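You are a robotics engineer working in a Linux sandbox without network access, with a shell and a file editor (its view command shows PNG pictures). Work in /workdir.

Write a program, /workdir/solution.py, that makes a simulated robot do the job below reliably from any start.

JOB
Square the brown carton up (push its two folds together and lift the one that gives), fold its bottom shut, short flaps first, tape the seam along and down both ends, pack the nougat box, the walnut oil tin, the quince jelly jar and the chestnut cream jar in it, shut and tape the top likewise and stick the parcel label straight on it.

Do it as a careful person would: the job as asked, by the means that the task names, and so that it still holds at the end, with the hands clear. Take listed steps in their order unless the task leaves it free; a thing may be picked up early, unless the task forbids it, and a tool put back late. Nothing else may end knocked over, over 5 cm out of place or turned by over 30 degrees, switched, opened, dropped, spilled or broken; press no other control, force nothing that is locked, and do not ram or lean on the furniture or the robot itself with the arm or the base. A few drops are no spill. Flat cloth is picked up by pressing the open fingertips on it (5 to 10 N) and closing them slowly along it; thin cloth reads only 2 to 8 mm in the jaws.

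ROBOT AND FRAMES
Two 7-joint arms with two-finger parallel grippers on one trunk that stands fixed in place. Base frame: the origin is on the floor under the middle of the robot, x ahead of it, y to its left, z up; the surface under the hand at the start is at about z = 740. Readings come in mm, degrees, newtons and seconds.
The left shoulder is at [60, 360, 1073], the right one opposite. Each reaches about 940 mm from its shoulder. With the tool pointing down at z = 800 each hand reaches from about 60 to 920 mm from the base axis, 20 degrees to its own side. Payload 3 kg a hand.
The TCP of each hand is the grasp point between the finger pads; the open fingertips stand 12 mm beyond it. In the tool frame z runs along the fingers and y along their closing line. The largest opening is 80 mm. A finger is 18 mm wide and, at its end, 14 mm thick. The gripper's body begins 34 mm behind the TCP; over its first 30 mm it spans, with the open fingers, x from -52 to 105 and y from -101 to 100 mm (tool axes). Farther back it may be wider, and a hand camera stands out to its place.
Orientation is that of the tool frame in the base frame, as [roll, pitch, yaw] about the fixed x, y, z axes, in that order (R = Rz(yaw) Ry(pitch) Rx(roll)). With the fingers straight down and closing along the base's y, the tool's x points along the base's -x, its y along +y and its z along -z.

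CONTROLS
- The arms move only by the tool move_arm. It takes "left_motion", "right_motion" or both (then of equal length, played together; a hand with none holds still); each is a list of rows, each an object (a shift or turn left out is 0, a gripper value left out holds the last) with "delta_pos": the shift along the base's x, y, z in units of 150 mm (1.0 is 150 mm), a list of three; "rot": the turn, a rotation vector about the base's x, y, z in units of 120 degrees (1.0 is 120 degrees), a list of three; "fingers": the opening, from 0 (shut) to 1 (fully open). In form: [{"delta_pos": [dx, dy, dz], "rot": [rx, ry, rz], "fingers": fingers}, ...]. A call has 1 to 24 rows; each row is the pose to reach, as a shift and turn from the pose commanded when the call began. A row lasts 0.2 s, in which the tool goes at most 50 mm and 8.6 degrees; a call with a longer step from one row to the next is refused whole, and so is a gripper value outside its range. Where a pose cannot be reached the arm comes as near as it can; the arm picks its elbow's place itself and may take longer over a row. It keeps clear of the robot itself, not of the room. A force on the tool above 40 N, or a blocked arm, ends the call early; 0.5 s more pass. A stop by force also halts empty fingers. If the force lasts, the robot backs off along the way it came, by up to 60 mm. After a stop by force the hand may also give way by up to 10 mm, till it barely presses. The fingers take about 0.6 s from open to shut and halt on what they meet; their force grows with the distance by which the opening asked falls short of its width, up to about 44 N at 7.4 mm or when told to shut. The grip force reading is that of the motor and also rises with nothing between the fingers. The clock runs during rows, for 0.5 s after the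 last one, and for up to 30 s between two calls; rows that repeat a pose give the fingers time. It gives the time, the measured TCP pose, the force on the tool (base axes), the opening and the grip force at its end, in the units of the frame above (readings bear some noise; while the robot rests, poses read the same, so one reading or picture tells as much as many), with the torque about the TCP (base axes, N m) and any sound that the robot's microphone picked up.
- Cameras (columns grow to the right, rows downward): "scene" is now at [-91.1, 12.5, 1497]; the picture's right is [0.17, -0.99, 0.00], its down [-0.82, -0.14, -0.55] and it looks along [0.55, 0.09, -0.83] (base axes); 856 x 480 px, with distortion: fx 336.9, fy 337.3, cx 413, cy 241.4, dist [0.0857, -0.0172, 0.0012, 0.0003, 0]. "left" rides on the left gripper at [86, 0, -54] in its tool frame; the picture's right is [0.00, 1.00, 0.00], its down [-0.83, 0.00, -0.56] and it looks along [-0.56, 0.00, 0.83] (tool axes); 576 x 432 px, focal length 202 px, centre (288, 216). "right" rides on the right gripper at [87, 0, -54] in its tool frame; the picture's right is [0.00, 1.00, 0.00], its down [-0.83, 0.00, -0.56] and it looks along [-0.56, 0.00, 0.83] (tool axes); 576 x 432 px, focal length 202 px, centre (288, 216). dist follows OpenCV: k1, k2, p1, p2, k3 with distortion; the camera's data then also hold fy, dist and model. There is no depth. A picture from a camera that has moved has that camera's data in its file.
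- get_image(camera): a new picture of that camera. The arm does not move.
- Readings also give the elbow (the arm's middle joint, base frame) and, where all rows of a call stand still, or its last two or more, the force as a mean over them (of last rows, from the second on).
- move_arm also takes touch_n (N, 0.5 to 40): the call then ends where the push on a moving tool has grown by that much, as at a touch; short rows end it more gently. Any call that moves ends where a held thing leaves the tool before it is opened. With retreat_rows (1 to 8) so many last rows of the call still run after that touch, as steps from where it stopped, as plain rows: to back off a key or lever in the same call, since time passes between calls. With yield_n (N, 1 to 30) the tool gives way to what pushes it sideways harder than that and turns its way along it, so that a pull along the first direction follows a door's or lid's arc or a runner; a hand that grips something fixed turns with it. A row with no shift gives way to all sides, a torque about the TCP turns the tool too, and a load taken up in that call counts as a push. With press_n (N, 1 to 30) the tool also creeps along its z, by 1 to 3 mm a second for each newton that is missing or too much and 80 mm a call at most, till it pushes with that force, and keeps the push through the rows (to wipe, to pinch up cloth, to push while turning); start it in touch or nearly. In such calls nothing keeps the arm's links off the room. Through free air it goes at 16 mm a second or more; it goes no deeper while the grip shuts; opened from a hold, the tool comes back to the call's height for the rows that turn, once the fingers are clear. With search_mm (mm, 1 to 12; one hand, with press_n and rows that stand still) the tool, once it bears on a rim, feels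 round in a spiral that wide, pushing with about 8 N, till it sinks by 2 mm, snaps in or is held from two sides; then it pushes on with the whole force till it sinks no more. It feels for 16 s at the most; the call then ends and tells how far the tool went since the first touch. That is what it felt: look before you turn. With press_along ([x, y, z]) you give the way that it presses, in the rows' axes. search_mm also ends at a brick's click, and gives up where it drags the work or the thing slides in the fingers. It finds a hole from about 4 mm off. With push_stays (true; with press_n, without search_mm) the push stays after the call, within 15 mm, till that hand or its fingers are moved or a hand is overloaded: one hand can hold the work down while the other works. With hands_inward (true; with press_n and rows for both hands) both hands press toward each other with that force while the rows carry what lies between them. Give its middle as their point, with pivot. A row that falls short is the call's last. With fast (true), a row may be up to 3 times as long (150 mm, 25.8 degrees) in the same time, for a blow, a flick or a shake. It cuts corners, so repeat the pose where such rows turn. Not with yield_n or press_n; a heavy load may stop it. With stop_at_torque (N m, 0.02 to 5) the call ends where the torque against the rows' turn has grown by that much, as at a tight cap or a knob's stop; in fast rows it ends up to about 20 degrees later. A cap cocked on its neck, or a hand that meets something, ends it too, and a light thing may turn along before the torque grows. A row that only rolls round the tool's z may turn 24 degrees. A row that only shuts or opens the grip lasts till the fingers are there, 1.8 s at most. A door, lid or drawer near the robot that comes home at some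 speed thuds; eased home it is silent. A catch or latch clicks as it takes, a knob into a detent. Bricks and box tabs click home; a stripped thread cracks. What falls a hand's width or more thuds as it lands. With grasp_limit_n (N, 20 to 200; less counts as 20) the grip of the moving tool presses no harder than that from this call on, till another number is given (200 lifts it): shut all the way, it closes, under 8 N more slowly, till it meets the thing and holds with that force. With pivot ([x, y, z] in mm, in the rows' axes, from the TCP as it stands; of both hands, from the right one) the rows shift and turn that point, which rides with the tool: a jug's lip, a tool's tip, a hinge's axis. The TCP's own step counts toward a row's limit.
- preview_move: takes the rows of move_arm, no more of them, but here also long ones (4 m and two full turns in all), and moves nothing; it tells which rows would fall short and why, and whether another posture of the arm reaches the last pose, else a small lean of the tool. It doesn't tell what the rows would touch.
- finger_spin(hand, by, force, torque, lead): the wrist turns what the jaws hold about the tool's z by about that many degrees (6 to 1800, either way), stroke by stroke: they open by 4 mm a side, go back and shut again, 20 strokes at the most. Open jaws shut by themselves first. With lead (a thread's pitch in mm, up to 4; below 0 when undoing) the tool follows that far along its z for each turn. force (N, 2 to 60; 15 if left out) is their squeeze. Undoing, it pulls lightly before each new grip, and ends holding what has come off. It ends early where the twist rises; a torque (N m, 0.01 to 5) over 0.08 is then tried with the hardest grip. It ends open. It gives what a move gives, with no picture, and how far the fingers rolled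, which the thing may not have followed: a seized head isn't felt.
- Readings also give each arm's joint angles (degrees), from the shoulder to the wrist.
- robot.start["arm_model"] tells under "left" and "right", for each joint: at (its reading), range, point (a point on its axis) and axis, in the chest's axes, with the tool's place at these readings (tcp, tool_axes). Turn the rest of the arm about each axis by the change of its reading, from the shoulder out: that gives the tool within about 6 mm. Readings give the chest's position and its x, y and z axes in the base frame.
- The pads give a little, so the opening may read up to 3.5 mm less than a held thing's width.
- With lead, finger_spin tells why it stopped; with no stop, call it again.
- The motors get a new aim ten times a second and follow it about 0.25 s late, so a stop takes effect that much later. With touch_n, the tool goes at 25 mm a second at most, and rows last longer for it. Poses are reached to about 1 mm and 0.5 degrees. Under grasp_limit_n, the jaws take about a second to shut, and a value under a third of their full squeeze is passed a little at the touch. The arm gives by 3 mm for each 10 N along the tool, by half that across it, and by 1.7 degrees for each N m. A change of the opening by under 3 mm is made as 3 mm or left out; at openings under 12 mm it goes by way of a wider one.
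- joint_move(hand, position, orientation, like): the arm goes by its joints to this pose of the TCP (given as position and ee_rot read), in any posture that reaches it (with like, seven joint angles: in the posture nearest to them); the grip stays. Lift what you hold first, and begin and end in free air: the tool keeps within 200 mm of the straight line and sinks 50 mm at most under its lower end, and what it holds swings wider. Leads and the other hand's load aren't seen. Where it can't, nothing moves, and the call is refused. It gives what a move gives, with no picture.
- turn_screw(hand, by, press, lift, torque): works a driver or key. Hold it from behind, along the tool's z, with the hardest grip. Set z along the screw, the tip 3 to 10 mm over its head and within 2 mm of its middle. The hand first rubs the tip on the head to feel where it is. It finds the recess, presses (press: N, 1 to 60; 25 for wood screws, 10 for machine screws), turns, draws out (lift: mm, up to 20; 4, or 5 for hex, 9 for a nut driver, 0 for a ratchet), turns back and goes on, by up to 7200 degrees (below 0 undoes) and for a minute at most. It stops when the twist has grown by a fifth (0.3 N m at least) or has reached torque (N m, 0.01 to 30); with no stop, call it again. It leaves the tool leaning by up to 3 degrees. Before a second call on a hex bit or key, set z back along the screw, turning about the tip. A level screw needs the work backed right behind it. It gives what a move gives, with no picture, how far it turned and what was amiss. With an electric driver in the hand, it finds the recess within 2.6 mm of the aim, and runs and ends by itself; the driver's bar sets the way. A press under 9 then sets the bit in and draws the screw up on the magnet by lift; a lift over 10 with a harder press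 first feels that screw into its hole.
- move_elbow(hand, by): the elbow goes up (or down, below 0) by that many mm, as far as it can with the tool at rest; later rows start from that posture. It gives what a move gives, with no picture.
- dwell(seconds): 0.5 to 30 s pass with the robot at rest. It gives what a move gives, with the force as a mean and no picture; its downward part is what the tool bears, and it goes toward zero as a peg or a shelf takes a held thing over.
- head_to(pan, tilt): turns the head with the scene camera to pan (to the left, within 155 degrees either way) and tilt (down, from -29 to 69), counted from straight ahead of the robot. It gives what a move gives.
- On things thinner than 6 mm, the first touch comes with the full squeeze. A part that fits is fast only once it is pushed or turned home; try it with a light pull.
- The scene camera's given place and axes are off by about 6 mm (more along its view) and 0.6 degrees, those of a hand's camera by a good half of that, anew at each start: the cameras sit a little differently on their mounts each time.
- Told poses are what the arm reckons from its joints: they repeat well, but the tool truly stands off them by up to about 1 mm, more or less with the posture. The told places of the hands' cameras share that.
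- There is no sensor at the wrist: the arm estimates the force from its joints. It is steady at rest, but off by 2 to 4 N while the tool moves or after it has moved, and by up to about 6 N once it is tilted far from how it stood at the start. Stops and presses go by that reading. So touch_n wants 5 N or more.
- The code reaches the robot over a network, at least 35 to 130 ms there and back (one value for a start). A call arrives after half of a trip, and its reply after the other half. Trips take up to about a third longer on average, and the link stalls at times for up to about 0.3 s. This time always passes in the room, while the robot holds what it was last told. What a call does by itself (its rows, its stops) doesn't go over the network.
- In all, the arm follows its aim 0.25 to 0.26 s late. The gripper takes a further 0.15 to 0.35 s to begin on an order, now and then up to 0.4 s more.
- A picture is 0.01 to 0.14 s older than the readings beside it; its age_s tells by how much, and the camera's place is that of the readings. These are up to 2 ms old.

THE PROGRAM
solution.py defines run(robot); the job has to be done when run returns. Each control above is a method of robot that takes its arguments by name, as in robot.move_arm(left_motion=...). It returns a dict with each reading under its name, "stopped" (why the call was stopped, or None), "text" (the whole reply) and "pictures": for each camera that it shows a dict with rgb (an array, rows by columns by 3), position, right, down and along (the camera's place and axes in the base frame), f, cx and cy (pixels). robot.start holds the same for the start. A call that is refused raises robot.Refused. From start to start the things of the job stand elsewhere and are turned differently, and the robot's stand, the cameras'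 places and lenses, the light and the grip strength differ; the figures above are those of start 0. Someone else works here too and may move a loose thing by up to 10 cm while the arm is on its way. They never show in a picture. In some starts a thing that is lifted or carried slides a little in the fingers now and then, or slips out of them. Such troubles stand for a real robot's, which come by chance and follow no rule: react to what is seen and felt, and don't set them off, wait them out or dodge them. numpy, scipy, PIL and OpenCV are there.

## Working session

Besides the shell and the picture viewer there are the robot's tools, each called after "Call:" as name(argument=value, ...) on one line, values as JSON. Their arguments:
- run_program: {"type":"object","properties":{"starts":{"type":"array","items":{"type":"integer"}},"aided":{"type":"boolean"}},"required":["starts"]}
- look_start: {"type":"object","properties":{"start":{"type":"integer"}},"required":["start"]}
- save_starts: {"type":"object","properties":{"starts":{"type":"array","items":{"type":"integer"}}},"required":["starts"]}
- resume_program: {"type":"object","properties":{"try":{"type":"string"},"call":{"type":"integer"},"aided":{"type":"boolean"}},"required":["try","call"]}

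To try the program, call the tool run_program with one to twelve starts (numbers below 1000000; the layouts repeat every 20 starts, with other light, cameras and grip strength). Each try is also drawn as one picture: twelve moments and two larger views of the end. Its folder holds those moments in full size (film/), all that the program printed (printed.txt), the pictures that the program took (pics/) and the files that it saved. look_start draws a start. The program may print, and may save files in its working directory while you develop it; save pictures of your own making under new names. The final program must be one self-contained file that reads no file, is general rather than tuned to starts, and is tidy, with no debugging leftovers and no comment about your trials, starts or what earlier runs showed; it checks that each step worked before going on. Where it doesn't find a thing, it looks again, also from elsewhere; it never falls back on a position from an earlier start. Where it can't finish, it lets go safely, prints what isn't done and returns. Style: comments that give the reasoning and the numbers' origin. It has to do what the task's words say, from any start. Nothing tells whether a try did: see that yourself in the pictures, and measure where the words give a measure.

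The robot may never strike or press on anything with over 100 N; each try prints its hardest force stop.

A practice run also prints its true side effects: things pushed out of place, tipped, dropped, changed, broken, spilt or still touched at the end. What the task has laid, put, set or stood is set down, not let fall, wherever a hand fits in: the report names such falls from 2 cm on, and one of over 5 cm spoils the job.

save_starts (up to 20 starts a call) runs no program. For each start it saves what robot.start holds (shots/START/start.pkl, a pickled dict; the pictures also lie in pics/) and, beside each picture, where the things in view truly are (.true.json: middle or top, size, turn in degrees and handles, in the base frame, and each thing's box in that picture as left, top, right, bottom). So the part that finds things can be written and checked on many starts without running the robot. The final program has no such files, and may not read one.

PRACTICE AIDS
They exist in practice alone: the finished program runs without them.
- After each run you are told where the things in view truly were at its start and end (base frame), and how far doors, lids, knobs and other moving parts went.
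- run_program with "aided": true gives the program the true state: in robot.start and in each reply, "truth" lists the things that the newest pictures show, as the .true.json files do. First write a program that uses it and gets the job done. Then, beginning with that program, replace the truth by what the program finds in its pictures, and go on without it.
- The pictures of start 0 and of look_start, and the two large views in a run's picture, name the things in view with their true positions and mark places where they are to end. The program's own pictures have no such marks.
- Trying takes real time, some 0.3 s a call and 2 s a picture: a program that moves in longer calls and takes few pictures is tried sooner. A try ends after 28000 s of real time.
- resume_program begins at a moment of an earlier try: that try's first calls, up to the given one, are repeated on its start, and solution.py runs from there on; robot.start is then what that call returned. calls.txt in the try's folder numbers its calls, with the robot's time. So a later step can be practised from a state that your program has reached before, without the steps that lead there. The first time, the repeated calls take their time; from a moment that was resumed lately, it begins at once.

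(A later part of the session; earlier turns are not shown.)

```bash
cd /workdir && wc -l src/* dev/*.py && cat src/a_motion.py
```

```text
   396 src/a_motion.py
   211 src/b_sight.py
   236 src/c_things.py
    56 dev/aid.py
    23 dev/arm.py
    36 dev/dry.py
    21 dev/e1.py
    36 dev/e10.py
    26 dev/e10b.py
    42 dev/e11.py
    22 dev/e12.py
    58 dev/e13.py
    45 dev/e14.py
    47 dev/e15.py
    48 dev/e16.py
    55 dev/e17.py
    13 dev/e18.py
    10 dev/e1b.py
    23 dev/e2.py
    34 dev/e3.py
    19 dev/e4.py
    18 dev/e5.py
    28 dev/e6.py
    16 dev/e7.py
    15 dev/e8.py
    35 dev/e9.py
    10 dev/f1.py
    23 dev/f2.py
    16 dev/f3.py
    20 dev/f4.py
    16 dev/f5.py
    15 dev/f6.py
    17 dev/f7.py
    30 dev/f8.py
    35 dev/fitself.py
     9 dev/g0.py
    24 dev/geo.py
    19 dev/h1.py
    11 dev/h2.py
    20 dev/h3.py
    16 dev/h4.py
    23 dev/h5.py
    18 dev/h6.py
    16 dev/h7.py
    19 dev/h8.py
    23 dev/k1.py
    18 dev/k2.py
    31 dev/kin.py
    13 dev/lay.py
    91 dev/lib0.py
    21 dev/m.py
   274 dev/old_motion.py
    29 dev/p1.py
    23 dev/p2.py
    39 dev/p3.py
    66 dev/p4.py
    53 dev/p5.py
    61 dev/p6.py
    45 dev/p7.py
    18 dev/q1.py
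    22 dev/s1.py
    11 dev/sv.py
    20 dev/vt.py
  2784 total
import re
from collections import namedtuple

import cv2
import numpy as np
from scipy.spatial.transform import Rotation

X, Y, Z = np.eye(3)
HANDS = ('left', 'right')
TABLE = 740.0                    # height of the table top
CLEAR = 1130.0                   # a hand travels at this height: over the open carton (995) and the leaflet (1005)


class Trouble(Exception):
    """A step did not go as planned."""


# ---------------------------------------------------------------------------------------------------- geometry
# A pose is a pair (position in mm, rotation matrix) in the base frame.

def vec(*values):
    return np.array(values, float)


def unit(v):
    return np.asarray(v, float) / np.linalg.norm(v)


def turn(axis, degrees):
    return Rotation.from_rotvec(unit(axis) * np.radians(degrees)).as_matrix()


def sind(degrees):
    return np.sin(np.radians(degrees))


def cosd(degrees):
    return np.cos(np.radians(degrees))


def frame(z, x):
    """The rotation with this z axis whose x axis is as near to x as can be."""
    z = unit(z)
    x = unit(x - z * (x @ z))
    return np.column_stack([x, np.cross(z, x), z])


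def leaning(camera, towards=X, degrees=0):
    """Fingers down with the camera on the given side, then the wrist tipped towards a direction."""
    return turn(np.cross(Z, towards), degrees) @ frame(-Z, camera)


def place(point, R, spot=(0, 0, 12)):
    """The pose that puts a spot of the hand (tool axes; by default the fingertips' end) on a point."""
    return point - R @ vec(*spot), R


def shifted(pose, by):
    return pose[0] + by, pose[1]


def at_height(pose, z):
    return vec(*pose[0][:2], z), pose[1]


def between(a, b, share):
    twist = Rotation.from_matrix(b[1] @ a[1].T).as_rotvec()
    return a[0] + share * (b[0] - a[0]), Rotation.from_rotvec(share * twist).as_matrix() @ a[1]


def subdivide(starts, ways, step, swing):
    """Cuts the hands' ways (equally long lists of poses) into rows of at most step mm and swing degrees."""
    rows, last = {hand: [] for hand in ways}, dict(starts)
    for poses in zip(*ways.values()):
        count = 1
        for hand, pose in zip(ways, poses):
            angle = np.degrees(Rotation.from_matrix(pose[1] @ last[hand][1].T).magnitude())
            count = max(count, np.linalg.norm(pose[0] - last[hand][0]) / step, angle / swing)
        count = int(np.ceil(count))
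        for hand, pose in zip(ways, poses):
            rows[hand] += [between(last[hand], pose, k / count) for k in range(1, count + 1)]
            last[hand] = pose
    return rows


def heading(degrees):
    return vec(cosd(degrees), sind(degrees), 0)


def bearing(v):
    return np.degrees(np.arctan2(v[1], v[0]))


def level(point, z=TABLE):
    return vec(point[0], point[1], z)


class Block:
    """A box, given by its middle, its axes (columns) and its size along them."""

    def __init__(self, centre, size, axes=np.eye(3)):
        self.centre, self.axes, self.half = vec(*centre), axes, vec(*size) / 2
        self.foot, self.yaw = None, 0

    def put(self, foot, yaw):
        """This box, given in a thing's own axes, with that thing standing on the table."""
        block = Block(turn(Z, yaw) @ self.centre + level(foot), 2 * self.half, turn(Z, yaw) @ self.axes)
        block.foot, block.yaw = level(foot), yaw
        return block

    def distance(self, points):
        over = np.abs((points - self.centre) @ self.axes) - self.half
        return np.linalg.norm(np.maximum(over, 0), axis=-1) + np.minimum(over.max(-1), 0)

    def points(self, spacing=np.inf):
        """A grid of points that fills the box; by default its corners."""
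        steps = [np.linspace(-h, h, int(2 * h / spacing) + 2) for h in self.half]
        return np.stack(np.meshgrid(*steps, indexing='ij'), -1).reshape(-1, 3) @ self.axes.T + self.centre


def hand_points(opening):
    """The hand's shape in tool axes: fingers, body, the block at its back, the camera and its stalk."""
    parts = [((0, side * (opening / 2 + 7), -11), (18, 14, 46)) for side in (-1, 1)]
    parts += [((0, 0, -70), (40, 202, 72)), ((-36, 0, -63), (32, 60, 36)), ((88, 0, -63), (34, 44, 26)),
              ((45, 0, -75), (50, 20, 20))]
    return np.vstack([Block(centre, size).points(12) for centre, size in parts])


def tip(R, opening=0, towards=-Z):
    """The spot at the fingers' end (18 by 14 mm each) that sticks out most in a direction."""
    d = R.T @ towards
    return vec(9, 14 + opening / 2, 0) * np.sign(d) * (np.abs(d) > 0.05) + Z * 12


# ------------------------------------------------------------------------------------------------------ motion

class Arm:
    """Kinematics of one arm, for many postures at once."""

    # Balls along the links, as (joint whose point starts the link, joint that ends it, radius); 7 is the TCP.
    LINKS = ((0, 2, 70), (3, 4, 62), (4, 6, 55), (6, 7, 45))

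    def __init__(self, start, hand, things):
        model, chest = start['arm_model'][hand], vec(*start['chest position'])
        self.at, self.limits = np.radians(model['at']), np.radians(model['range'])
        self.points, self.tcp = np.array(model['point']) + chest, np.array(model['tcp']) + chest
        self.axes = np.array([unit(axis) for axis in model['axis']])
        self.tool, self.things = np.array(model['tool_axes']).T, things
        self.crosses = [np.cross(np.eye(3), axis) for axis in self.axes]

    def forward(self, q):
        """Joint points followed by the TCP, joint axes and tool rotation for each posture."""
        R, t = np.tile(np.eye(3), (len(q), 1, 1)), np.zeros((len(q), 3))
        points, axes = [], []
        for point, axis, K, angle in zip(self.points, self.axes, self.crosses, (q - self.at).T[..., None, None]):
            points.append(R @ point + t)
            axes.append(R @ axis)
            R = R @ (np.eye(3) + np.sin(angle) * K + (1 - np.cos(angle)) * (K @ K))
            t = points[-1] - R @ point
        return np.stack(points + [R @ self.tcp + t], 1), np.stack(axes, 1), R @ self.tool

    def solve(self, q, pose, rounds):
        """Least joint motion to a pose, which is how the arm itself follows rows. Gives the miss in mm too."""
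        for _ in range(rounds + 1):
            points, axes, tool = self.forward(q)
            twist = Rotation.from_matrix(pose[1] @ tool.transpose(0, 2, 1)).as_rotvec()
            error = np.c_[(pose[0] - points[:, 7]) / 300, twist]
            J = np.concatenate([np.cross(axes, points[:, 7:] - points[:, :7]) / 300, axes], 2)
            step = (J @ np.linalg.solve(J.transpose(0, 2, 1) @ J + 1e-4 * np.eye(6), error[..., None]))[..., 0]
            step *= np.minimum(1, 0.4 / (np.abs(step).max(1, keepdims=True) + 1e-9))
            q = np.clip(q + step, *self.limits.T)
        return q, 300 * np.linalg.norm(error, axis=1)

    def balls(self, q):
        """Centres and radii of balls that cover the links and the hand's body."""
        points, _, tool = self.forward(q)
        centres = [points[:, a] + s * (points[:, b] - points[:, a]) * (0.65 if b == 7 else 1)
                   for a, b, _ in self.LINKS for s in (0, 0.25, 0.5, 0.75, 1)]
        centres += [points[:, 7] + tool @ vec(0, y, -65) for y in (-70, -35, 35, 70)]
        return np.stack(centres, 1), np.r_[np.repeat([r for _, _, r in self.LINKS], 5), [34] * 4]

    def ease(self, q, other):
        """How comfortable postures are, in degrees from the nearest joint limit; 3 mm of room count as one."""
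        margin = np.degrees(np.minimum(q - self.limits[:, 0], self.limits[:, 1] - q))
        elbow = np.degrees(q[:, 3])                         # at 27 degrees the arm is stretched
        margin[:, 3] = np.minimum(margin[:, 3] + 8, (elbow - 33) / 2)
        centres, radii = self.balls(q)
        base = self.points[0]
        column = np.linalg.norm(centres[:, 8:] - np.minimum(base, base + Z * (centres[:, 8:, 2:] - base[2])), axis=2)
        room = [(column - radii[8:] - 75).min(1),                       # the arm's own base
                (centres[:, :9, 2] - radii[:9]).min(1) - 900,           # elbow and forearm stay high
                (centres[:, 9:16, 2] - radii[9:16]).min(1) - TABLE - 20]
        room += [(thing.distance(centres[:, :16]) - radii[:16]).min(1) - 15 for thing in self.things.values()]
        if other is not None:                               # hand against hand is settled by each step's design
            gaps = np.linalg.norm(centres[:, :, None] - other[0], axis=3) - radii[:, None] - other[1]
            room += [gaps[:, :16].min((1, 2)), gaps[:, :, :16].min((1, 2))]
        return np.minimum(margin.min(1), np.min(room, 0) / 3)

    def follow(self, q, rows, others):
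        """The least ease of each start posture along the rows, and the postures on the way."""
        worst, trail = np.full(len(q), np.inf), []
        for pose, other in zip(rows, others):
            before = q
            q, miss = self.solve(q, pose, 2)
            jump = np.degrees(np.abs(q - before).max(1))    # large near a singular posture
            worst = np.minimum.reduce([worst, self.ease(q, other), 40 - 20 * miss, 55 - jump])
            trail.append(q)
        return worst, np.stack(trail, 1)

    def postures(self, pose, now):
        """Many different postures that reach a pose."""
        seeds = np.random.default_rng(0).uniform(*self.limits.T, (200, 7))
        seeds[:, :3] *= (0.6, 0.7, 0.7)                     # the arm stays turned to the front, elbow on top
        q, miss = self.solve(np.vstack([now, seeds]), pose, 25)
        q = q[miss < 0.5]
        return q[np.unique(np.round(q / 0.2), axis=0, return_index=True)[1]]

    def within(self, pose, reach=740):
        """The pose, drawn in so that the wrist (207 mm behind the TCP) is no farther than that from the shoulder."""
        out = pose[0] - 207 * pose[1][:, 2] - self.points[0]
        excess = np.linalg.norm(out[:2]) - np.sqrt(reach ** 2 - out[2] ** 2)
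        return shifted(pose, -unit(level(out, 0)) * max(0, excess))

    def hover(self, pose):
        """The pose at travelling height over a pose."""
        return self.within(at_height(pose, max(CLEAR, pose[0][2])))


class Rig:
    """Both arms, moved by absolute poses."""

    def __init__(self, robot):
        self.robot, self.reply = robot, robot.start
        self.things = {}                                    # name: Block, for all that stands on the table
        self.arms = {hand: Arm(robot.start, hand, self.things) for hand in HANDS}
        self.aim = {hand: self.pose(hand) for hand in HANDS}          # rows count from the commanded pose
        self.sounds = []

    def pose(self, hand):
        angles = self.reply[hand + '_ee_rot']
        return vec(*self.reply[hand + '_position']), Rotation.from_euler('xyz', angles, degrees=True).as_matrix()

    def force(self, hand):
        return vec(*self.reply[hand + '_ft_force'])

    def width(self, hand):
        return self.reply[hand + '_gripper_width']

    def joints(self, hand):
        return np.radians([self.reply[hand + '_joint angles']])

    def call(self, control, **arguments):
        """Calls a control that moves; gives the reason why it ended early, if it did."""
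        self.reply = getattr(self.robot, control)(**arguments)
        lines = self.reply['text'].split('\n')
        self.sounds += [word for line in lines if line.startswith('heard:') for word in re.findall(r'\w+', line)[1:]]
        return self.reply['stopped'] or next((line for line in lines if 'out of reach' in line), None)

    def move(self, step=45, swing=8, fingers=None, **ways):
        """Moves one or both hands through poses (left=, right=: a pose or a list) at step mm per 0.2 s."""
        rows = subdivide(self.aim, {hand: way if isinstance(way, list) else [way] for hand, way in ways.items()},
                         step, swing)
        opening = {} if fingers is None else {'fingers': fingers / 80}
        for first in range(0, len(next(iter(rows.values()))), 24):
            stop = self.call('move_arm', **{hand + '_motion': [
                {'delta_pos': list((p - self.aim[hand][0]) / 150),
                 'rot': list(Rotation.from_matrix(R @ self.aim[hand][1].T).as_rotvec(degrees=True) / 120), **opening}
                for p, R in poses[first:first + 24]] for hand, poses in rows.items()})
            for hand, poses in rows.items():
                self.aim[hand] = self.pose(hand) if stop else poses[first:first + 24][-1]
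            if stop:
                raise Trouble(stop)

    def slide(self, hand, by, step=45):
        self.move(step, **{hand: shifted(self.aim[hand], by)})

    def grip(self, hand, opening, newtons=200):
        self.call('move_arm', grasp_limit_n=newtons, **{hand + '_motion': [{'fingers': opening / 80}]})
        return self.width(hand)

    def feel(self, hand, direction, newtons, farthest, stride=1.5):
        """Creeps on until the push has grown by so much; gives the way gone, or None if nothing was met.

        The force reading is only steady at rest, so the hand stops after each stride.
        """
        self.slide(hand, direction * stride)
        rest = self.force(hand)
        for gone in np.arange(2 * stride, farthest + 0.1, stride):
            self.slide(hand, direction * stride)
            if (rest - self.force(hand)) @ direction >= newtons:
                return gone
        return None

    def room(self, way, opening, but=()):
        """The least distance between the hand on a way and the things on the table."""
        shape = hand_points(opening)
        points = np.vstack([shape @ R.T + p for p, R in subdivide({0: way[0]}, {0: way}, 20, 10)[0]])
        return min(thing.distance(points).min() for name, thing in self.things.items() if name not in but)

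    def rise(self, *hands):
        """Up to the travelling height: straight up while it may be near something."""
        for hand in hands:
            arm, low = self.arms[hand], self.aim[hand]
            if low[0][2] < CLEAR - 5:
                self.move(**{hand: [arm.within(at_height(low, max(low[0][2], 960)), 790), arm.hover(low)]})

    def plan(self, hand, rows, others, loaded=False):
        """Ways to begin these rows, best first, as (ease, rows that lead there or None, postures on the way)."""
        arm, now = self.arms[hand], self.joints(hand)
        q = arm.postures(rows[0], now)
        leads = [None] * len(q)
        up = arm.hover(self.aim[hand])
        middle = between(up, rows[0], 0.5)
        for via in (middle, (middle[0], turn(Z, 180) @ middle[1])):       # the wrist may turn either way round
            lead = subdivide(self.aim, {hand: [up, via, rows[0]]}, 60, 12)[hand]
            ease, trail = arm.follow(now, lead, [others[0]] * len(lead))
            if ease[0] > 0:
                q, leads = np.vstack([q, trail[:, -1]]), leads + [[via, rows[0]]]
        if not len(q):
            return []
        ease, trail = arm.follow(q, rows, others)
        awkward = np.abs(q[:, 2]) + np.abs(q[:, 4]) / 2      # the elbow or wrist is turned out to the side
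        by_rows = np.array([lead is not None for lead in leads])          # gentler on a load than a joint move
        score = np.minimum(ease, 20) - 4 * awkward - np.abs(q - now).sum(1) / 2 + by_rows * (15 if loaded else 1)
        return [(ease[k], leads[k], trail[k]) for k in np.argsort(-score) if ease[k] > 0]

    def rows_for(self, ways):
        """The ways from the travelling height on, cut into rows for planning."""
        starts = {hand: self.arms[hand].hover(way[0]) for hand, way in ways.items()}
        return subdivide(starts, {hand: [starts[hand]] + way for hand, way in ways.items()}, 60, 12)

    def standing_by(self, hand, count):
        """The other arm as it stands, as an obstacle for so many rows."""
        partner = HANDS[hand == 'left']
        centres, radii = self.arms[partner].balls(self.joints(partner))
        return [(centres[0], radii)] * count

    def ease(self, hand, way):
        """How well a hand can follow a way; 0 if it can't."""
        rows = self.rows_for({hand: way})[hand]
        plans = self.plan(hand, rows, self.standing_by(hand, len(rows)))
        return plans[0][0] if plans else 0

    def prepare(self, fingers=None, loaded=False, **ways):
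        """Brings the hands over the start of their ways, in postures from which the whole ways can be followed."""
        self.rise(*ways)
        rows, others = self.rows_for(ways), None
        for hand in sorted(ways, reverse=True):             # the right arm is the more cramped: it chooses first
            others = others or self.standing_by(hand, len(rows[hand]))
            trail = self.bring(hand, rows[hand], others, loaded)
            centres, radii = self.arms[hand].balls(trail)
            others = [(balls, radii) for balls in centres]
            if fingers is not None and abs(self.width(hand) - fingers) > 1:
                self.grip(hand, fingers)

    def bring(self, hand, rows, others, loaded):
        """Takes a hand to the first of these rows; gives the postures in which it will follow them."""
        for second_go in (False, True):
            plans = self.plan(hand, rows, others, loaded)
            note('  plan', hand, *[(round(e), lead is not None, np.degrees(t[0]).round()) for e, lead, t in plans[:1]])
            if not plans:
                raise Trouble(f'the {hand} arm has no posture for this step')
            for _, lead, trail in plans[:4] + [plan for plan in plans if plan[1]]:
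                if lead:
                    self.move(step=25 if loaded else 45, **{hand: lead})
                if lead or self.swing_to(hand, rows[0], trail[0]):
                    return trail
            if not second_go:                               # from the posture of rest the joints find their way
                arm = self.arms[hand]
                self.swing_to(hand, PARKED[hand], arm.solve(arm.at[None], PARKED[hand], 25)[0][0])
        raise Trouble(f'the {hand} arm finds no way to this step')

    def swing_to(self, hand, pose, q):
        """By the joints to a posture; False if the robot knows no way there."""
        angles = Rotation.from_matrix(pose[1]).as_euler('xyz', degrees=True)
        try:
            stop = self.call('joint_move', hand=hand, position=list(pose[0]), orientation=list(angles),
                             like=list(np.degrees(q)))
        except self.robot.Refused:
            note('  refused')
            return False
        self.aim[hand] = self.pose(hand) if stop else pose
        if stop:
            raise Trouble(stop)
        return True

    def park(self, *hands):
        """Out of the way of the other arm and of the head's view."""
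        self.rise(*hands)
        for hand in hands:
            if np.linalg.norm(self.aim[hand][0] - PARKED[hand][0]) > 5:
                self.prepare(**{hand: [PARKED[hand]]})


PARKED = {'left': (vec(390, 560, CLEAR), leaning(-X)), 'right': (vec(390, -620, CLEAR), leaning(-X))}
```

```bash
cd /workdir && cat src/c_things.py && cat dev/aid.py && cat dev/mk dev/show dev/rs
```

```text
# ------------------------------------------------------------------------------------------------------ things
# Sizes are in mm, as measured on the things themselves. Heights count from the table.

CARD, FLAP = 3.5, 75.5           # the card's thickness and a flap's length
HALF_LONG, HALF_SHORT = 110, 75  # half the carton's inside
SIDES = ('front', 'right', 'back', 'left')                  # the walls as the robot sees them; front and back are long


class Carton:
    """The carton as last seen: u runs along its seam to the right, v across it away from the robot.

    It lies on a long wall, its upper flaps towards the robot, or stands on its lower flaps, open or shut. skew is
    the angle between its walls (2 when flat); flaps are the upper flaps' angles, from 0 (upright) inward.
    """

    def __init__(self, foot, yaw, lying, shut_below=False, skew=90, flaps=(0, 0, 0, 0)):
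        self.foot, self.yaw, self.lying, self.shut_below = level(foot), yaw, lying, shut_below
        self.skew, self.flaps = skew, vec(*flaps)
        self.u, self.v = heading(yaw), heading(yaw + 90)
        self.axes = np.column_stack([self.u, Z, -self.v] if lying else [self.u, self.v, Z])
        self.middle = self.foot + Z * (CARD + HALF_SHORT * sind(skew) if lying else 52.3 if shut_below else 126)
        self.top = self.middle + Z * (51 + CARD)            # the middle of the seam, once shut

    def but(self, **changes):
        names = ('foot', 'yaw', 'lying', 'shut_below', 'skew', 'flaps')
        return Carton(**{**{name: getattr(self, name) for name in names}, **changes})

    def wall(self, side):
        """The middle of a wall's inner face, the way along it, its outward normal, half its length and height."""
        k, across = SIDES.index(side), self.axes @ heading(self.skew)
        sign = 1 if k < 2 else -1
        if k % 2:
            return (self.middle + sign * HALF_LONG * self.u, across, sign * np.cross(across, self.axes[:, 2]),
                    HALF_SHORT, 47)                         # a short flap shuts under the long ones
        return self.middle - sign * HALF_SHORT * across, self.u, -sign * self.axes[:, 1], HALF_LONG, 51

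    def on_flap(self, side, angle, length=FLAP):
        """A point on the middle line of an upper flap's outer face, so far from its hinge."""
        middle, _, out, _, height = self.wall(side)
        return middle + self.axes[:, 2] * (height + length * cosd(angle) + CARD * sind(angle)) + out * (
            CARD * cosd(angle) - length * sind(angle))

    def parts(self):
        parts, up = [], self.axes[:, 2]
        for side, upper in zip(SIDES, self.flaps):
            middle, along, out, half, height = self.wall(side)
            parts.append(middle + box((-half, half), (0, CARD), (-height, height)) @ np.array([along, out, up]))
            for end, angle in ((up, upper), (-up, 90 * self.shut_below)):
                axes = np.array([along, out * cosd(angle) + end * sind(angle), end * cosd(angle) - out * sind(angle)])
                parts.append(middle + end * height + box((CARD - half, half - CARD), (0, CARD), (0, FLAP)) @ axes)
        return parts

    def shape(self):
        """Its looks in its own axes."""
        return {'card': [part - Z * TABLE for part in self.but(foot=(0, 0), yaw=0).parts()]}


# A kind of thing: the box that it fills, the yaws that it may have, and its looks.
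Kind = namedtuple('Kind', 'body yaws shape')
LEAFLET, FEEDER, GUN = 'leaflet', 'label feeder', 'tape gun'
GOODS = NOUGAT, TIN, QUINCE, CHESTNUT = 'nougat box', 'walnut oil tin', 'quince jelly jar', 'chestnut cream jar'
LABEL_END, LABEL_HEIGHT = -71, 75                           # the label's free end on the feeder
HUB = drum(37, 10, 36, (53, 54))                            # the tape gun's red hub
KINDS = {
    LEAFLET: Kind(Block((0, 33, 103), (422, 120, 305), turn(X, -31)), range(-120, -59, 3),
                  {'paper': [np.vstack([box((-211, 211), [-96], [3]), box((-211, 211), [59], [265])])]}),
    FEEDER: Kind(Block((0, 0, 37.5), (120, 143, 75)), range(-135, -44, 5),
                 {'paper': [box((-30, 30), (LABEL_END, LABEL_END + 90), (LABEL_HEIGHT - 0.3, LABEL_HEIGHT))],
                  'dark': [box((-60, 60), (-47, 71), (0, 74))]}),
    GUN: Kind(Block((0, 0, 29), (307, 125, 58)), range(-180, 180, 6),
              {'red': [box((-151, -22), (-28, -7), (12, 41)), HUB]}),
    NOUGAT: Kind(Block((0, 0, 17), (85, 45, 34)), range(0, 180, 6),
                 {'paper': [box((-42.5, 42.5), (-22.5, 22.5), (32, 34))]}),
    TIN: Kind(Block((0, 0, 33.5), (52, 36, 67)), range(0, 180, 10), {'green': [box((-25, 25), (-17, 17), (0, 56))]}),
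    QUINCE: Kind(Block((0, 0, 31), (48, 48, 62)), [0], {'red lid': [drum(0, 0, 22.7, (49, 62))]}),
    CHESTNUT: Kind(Block((0, 0, 31), (48, 48, 62)), [0], {'yellow': [drum(0, 0, 22, (50, 62))]}),
}
CAMERAS = ('scene',) + HANDS


def outline(shape, numbers):
    """A shape's first colour, which has the sharpest edges, for a thing at [x, y, yaw]."""
    colour = next(iter(shape))
    return {colour: put(shape[colour], numbers, numbers[2])}


def camera_of(picture):
    return vec(*picture['position']), np.column_stack([picture[axis] for axis in ('right', 'down', 'along')])


class Eyes:
    """Finds things and keeps the rig's list of them up to date."""

    def __init__(self, rig):
        self.rig, self.things, self.table = rig, rig.things, None
        self.errors, self.table_tones, self.mounts = {name: np.zeros(6) for name in CAMERAS}, {}, {}
        for hand in HANDS:                                  # so that a hand sees in the same frame as it moves
            (p, R), (position, axes) = rig.pose(hand), camera_of(rig.reply['pictures'][hand])
            self.mounts[hand] = R.T @ (position - p), R.T @ axes

    def view(self, name):
        rig = self.rig
        rig.call('dwell', seconds=0.5)                      # a picture is up to 0.14 s old: the arm must have settled
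        picture = rig.robot.get_image(camera=name)['pictures'][name]
        told = camera_of(picture)
        if name in HANDS:
            p, R = rig.aim[name] = rig.pose(name)
            told = p + R @ self.mounts[name][0], R @ self.mounts[name][1]
        view = View(name, picture, told, self.errors[name])
        for hand in HANDS:
            if hand == name:                                # the fingers begin at row 268, the body at row 365
                gap = max(0, int(0.85 * rig.width(hand)) - 8)
                view.clear[365:] = view.clear[268:, :288 - gap] = view.clear[268:, 288 + gap:] = 0
                continue
            centres, radii = rig.arms[hand].balls(rig.joints(hand))
            view.hide([centre + box(*[(-r, r)] * 3) * 0.9 for centre, r in zip(centres[0], radii)])
            view.hide([rig.arms[hand].points[0] + box((-90, 90), (-80, 80), (-330, 0))])
        view.tones -= np.float32(self.table_tones.setdefault(name, view.table_tone()))
        return view

    def glance(self, hand, point, camera):
        """A view with the fingers down over a point and the camera on the given side; none if there is no way."""
        pose = self.rig.arms[hand].within((point, leaning(camera)), 770)
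        if self.rig.room([at_height(pose, CLEAR), pose], 80) < 15 or not self.rig.ease(hand, [pose]):
            return []
        self.rig.prepare(fingers=80, **{hand: [pose]})
        self.rig.move(**{hand: pose})
        return [self.view(hand)]

    def overview(self, point, spread=300):
        """Views from the head and from a hand on either side of a point."""
        self.rig.rise(*HANDS)
        for hand, side in (('right', -1), ('left', 1)):
            spot = vec(max(point[0] - 70, 400), point[1] + side * spread, CLEAR)
            self.rig.prepare(**{hand: [self.rig.arms[hand].within((spot, leaning(-X)))]})
        return [self.view(name) for name in CAMERAS]

    def spot(self, name, views, near=None, reach=130):
        """Looks for a thing in these views, near a place or all over the table; True if it is there."""
        kind = KINDS[name]
        others = [thing for other, thing in self.things.items() if other != name]

        def allowed(points):
            feet = points * (1, 1, 0) + Z * (TABLE + 5)
            return (self.table.distance(feet) < 0) & np.all([thing.distance(feet) > 10 for thing in others], 0)

        around, reach = (self.table.foot, self.table.half[:2]) if near is None else (near, reach)
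        foot, yaw, score = search(views, kind.shape, around, reach, kind.yaws, allowed)
        numbers, found = adjust(views, lambda n: outline(kind.shape, n), [*foot[:2], yaw], [10, 10, 6])
        note('  spot', name, numbers, round(score, 2), round(found, 2), *versus(self, name, numbers))
        if score > 0.3:
            self.things[name] = kind.body.put(numbers, numbers[2])
        return score > 0.3

    def find(self, name, views):
        """Finds a thing in these views, else in others from all along the table."""
        if name in self.things and self.spot(name, views, self.things[name].foot) or self.spot(name, views):
            return self.things[name]
        for y in (150, -450, -150):
            if self.spot(name, self.overview(vec(self.table.foot[0] - 150, y), 200)):
                return self.things[name]
        raise Trouble(f'the {name} is nowhere to be seen')

    def fit_carton(self, views, guesses, reach, yaws):
        """The carton that explains the views best, starting from these guesses, and how much of it was found."""
        fits = [(search(views, guess.shape(), guess.foot, reach, guess.yaw + yaws), guess) for guess in guesses]
        (foot, yaw, score), carton = max(fits, key=lambda fit: fit[0][2])
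        carton, expected = carton.but(foot=foot, yaw=yaw), carton.flaps

        def carton_at(n):
            return carton.but(foot=n, yaw=n[2], skew=n[3], flaps=n[4:])

        def merit(k, angle):                                # a flap that hides in the outline stays as expected
            parts = carton.but(flaps=np.where(np.arange(4) == k, angle, carton.flaps)).parts()
            return sum(view.agreement('card', parts) for view in views) - 0.7 * abs(angle - expected[k])

        for flap_doubt in (2, 6):
            numbers, found = adjust(views, lambda n: {'card': carton_at(n).parts()},
                                    [*carton.foot[:2], carton.yaw, carton.skew, *carton.flaps],
                                    [10, 10, 4, 4] + [flap_doubt] * 4)
            carton = carton_at(numbers)
            for k in range(4 * (not carton.lying and flap_doubt == 2)):
                carton.flaps[k] = max([carton.flaps[k], *range(-90, 91, 6)], key=lambda angle: merit(k, angle))
        note('  carton', numbers, round(score, 2), round(found, 2), *versus(self, 'carton', carton))
        return carton, min(score, found)

    def carton(self, *guesses):
        """The carton as it stands now; the guesses say how it may stand."""
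        for spread, reach, swing in ((300, 130, 20), (220, 300, 44), (380, 300, 44)):
            views = self.overview(guesses[0].foot, spread)
            carton, quality = self.fit_carton(views, guesses, reach, np.arange(-swing, swing + 1, 4))
            if quality > 0.5:
                return carton
        raise Trouble('the carton does not look as it should')

    def survey(self):
        """Finds everything and learns from that how the cameras sit on their mounts; gives the flat carton."""
        self.rig.park(*HANDS)
        self.rig.call('head_to', pan=-12, tilt=52)          # at the middle of the arms' common reach
        views = [self.view(name) for name in CAMERAS]
        middle = search(views, {'table': [box((-360, 360), (-700, 700), (-1, 0))]}, vec(700, -200), 300, [0])[0]
        self.table = Block((0, 0, 0), (720, 1400, 2000)).put(middle, 0)
        guess = Carton(middle - X * 180, -90, lying=True, skew=2)
        flat, quality = self.fit_carton(views, [guess], 300, np.arange(-44, 45, 4))
        flat = flat if quality > 0.5 else self.carton(guess)
        for name in KINDS:
            self.find(name, views)
        # Views with the wrist turned three ways, far and near, tell a shift of a camera from a turn.
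        marks = [FEEDER, NOUGAT, GUN]
        feeder, nougat, gun = (self.things[name].foot for name in marks)
        for hand, far, near in (('right', flat.foot, [gun]), ('left', (flat.foot + feeder) / 2, [feeder, nougat])):
            self.rig.park(HANDS[hand == 'left'])
            for camera in (-X, Y, -Y):
                views += self.glance(hand, level(far, 1000), camera)
            for point in near:
                views += self.glance(hand, level(point, 900), -X)
        shapes = [flat.but(skew=2, flaps=[0] * 4).shape()] + [KINDS[name].shape for name in marks]

        def scene(n):
            parts = {}
            for shape, numbers in zip(shapes, n[18:].reshape(-1, 3)):
                for colour, more in outline(shape, numbers).items():
                    parts[colour] = parts.get(colour, []) + more
            return parts

        places = [(*thing.foot[:2], thing.yaw) for thing in [flat] + [self.things[name] for name in marks]]
        doubts = np.repeat([7, 0.6, 3.5, 0.35, 3.5, 0.35], 3)             # the mounts' stated errors
        numbers, found = adjust(views, scene, np.r_[np.zeros(18), np.ravel(places)], np.r_[doubts, [15, 15, 4] * 4],
                                lambda n, view: n[6 * CAMERAS.index(view.name):][:6], (14, 10, 6, 4, 3, 3))
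        note('calibrated', numbers[:18], round(found, 2))
        for name, error in zip(CAMERAS, numbers[:18].reshape(3, 6)):
            self.errors[name][:] = error
        for name in KINDS:
            self.spot(name, views, self.things[name].foot, 40)
        return Carton(numbers[18:], numbers[20], lying=True, skew=2)

# ---- development aids
import pickle, time, traceback, warnings, base64
warnings.filterwarnings('ignore')
np.set_printoptions(precision=1,suppress=True,linewidth=200)
LOG=open('log.txt','w'); KNOWN={}; DATA=[]; RESUME=None; ROBOT=[None]
def note(*a):
    print(*a,file=LOG); LOG.flush()
def truth(rep):
    t=rep.get('truth') or []
    if isinstance(t,dict): t=t['things']
    return {x['name']:x for x in t}
def wrap(a,p=360): return (a+p/2)%p-p/2
def true_carton(like):
    """the true carton in the stance of like"""
    g=lambda n:vec(*KNOWN['brown carton'+n]['centre'])
    l,r,f,k=g(' left wall'),g(' right wall'),g(''),g(' back wall'); mid=(l+r+f+k)/4
    u=heading(KNOWN['brown carton']['yaw']); u=u if u@like.u>0 else -u
    c=like.but(foot=mid,yaw=like.yaw+wrap(bearing(u)-like.yaw)); skew=KNOWN['brown carton left wall']['now']
    flaps=[]
    for side in SIDES:
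        m,_,out,_,h=c.but(skew=skew).wall(side); p=m+c.axes[:,2]*(h+20)
        n=min((n for n in KNOWN if n.endswith(' flap')),key=lambda n:np.linalg.norm(vec(*KNOWN[n]['centre'])-p))
        flaps.append(KNOWN[n]['now'])
    return c.but(skew=skew,flaps=flaps)
def versus(eyes,name,got):
    try:
        if name=='carton':
            t=true_carton(got); return 'ERR',(got.foot-t.foot)[:2],round(got.yaw-t.yaw,1),round(got.skew-t.skew,1),got.flaps-t.flaps
        t=KNOWN[{'tape gun':'red tape gun'}.get(name,name)]; p=vec(*t['centre'][:2])
        if name==FEEDER: p=p-heading(t['yaw']+90)[:2]*12.4
        return 'ERR',got[:2]-p,0 if 'jar' in name else round(wrap(got[2]-t['yaw'],180),1)
    except KeyError: return ()
class Counted:
    def __init__(s,r,n=0): s.r=r; s.n=n; s.start=r.start; s.Refused=r.Refused; KNOWN.update(truth(r.start))
    def __getattr__(s,k):
        def f(**kw):
            out=getattr(s.r,k)(**kw); s.n+=1; s.last=out; T=truth(out)
            for n,t in T.items():
                if n in KNOWN and 'carton' not in n and np.linalg.norm(vec(*t['centre'])-KNOWN[n]['centre'])>12 and abs(t['centre'][2]-KNOWN[n]['centre'][2])<2 and t['foot_top_z'][0]<742: note('  MOVED #%d'%s.n,n,KNOWN[n]['centre'],t['centre'])
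            KNOWN.update(T)
            for l in out['text'].split('\n'):
                if l.startswith('heard') and not re.fullmatch(r'heard:( rip,?)+',l): note('  #%d'%s.n,l[:80])
            if out.get('stopped'): note('  #%d STOP'%s.n,out['stopped'][:150])
            return out
        return f
_view=Eyes.view
def _saving(self,name):
    v=_view(self,name); p=self.rig.robot.last['pictures'][name]
    DATA.append(dict(n=self.rig.robot.n,name=name,told=v.told,error=v.error.copy(),tone=self.table_tones[name],clear=np.packbits(v.clear>0.5),truth=pickle.dumps(KNOWN),pic={k:x for k,x in p.items() if k!='rgb'}))
    with open('views.pkl','ab') as f: pickle.dump(DATA[-1],f)
    return v
Eyes.view=_saving
def tr(rig,tag=''):
    f=KNOWN.get('brown carton'); fl=' / '.join(' '.join('%s%.0f'%(s[0],KNOWN['brown carton %s %s flap'%(s,end)]['now']) for s in SIDES) for end in('bottom','top')) if f else ''
    note('   ',tag,'#%d'%rig.robot.n,f and (KNOWN['brown carton left wall']['now'],f['centre'],f['yaw'],f['tilt']),fl,'L',rig.force('left').round(),'R',rig.force('right').round())
#!/bin/bash
cd /workdir; cat "$@" > solution.py; python3 -m py_compile solution.py
#!/bin/bash
# show cols scale : last run's log + montage of its pictures (without the resumed start's)
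cd /workdir; d=$(ls -d runs/* | tail -1); cat $d/log.txt; [ -n "$1" ] && python3 dev/m.py a $1 $2 $(ls $d/pics/*.png | tail -${3:-20})
true
#!/usr/bin/env python3
# rs TRYNUM NAME files... : builds solution.py resuming from a checkpoint
import sys,glob,pickle,base64,os
os.chdir('/workdir')
d=glob.glob('runs/%03d_*'%int(sys.argv[1]))[0]
raw=open(f'{d}/ck_{sys.argv[2]}.pkl','rb').read()
s=''.join(open(f).read() for f in sys.argv[3:])+'\nRESUME=%r\n'%base64.b64encode(raw)
open('solution.py','w').write(s); compile(s,'solution.py','exec')
import pickletools
n=None; prev=None
for op,arg,pos in pickletools.genops(raw):
    if prev=='n' and isinstance(arg,int): n=arg; break
    if isinstance(arg,str): prev=arg
print(os.path.basename(d),'call',n)
```

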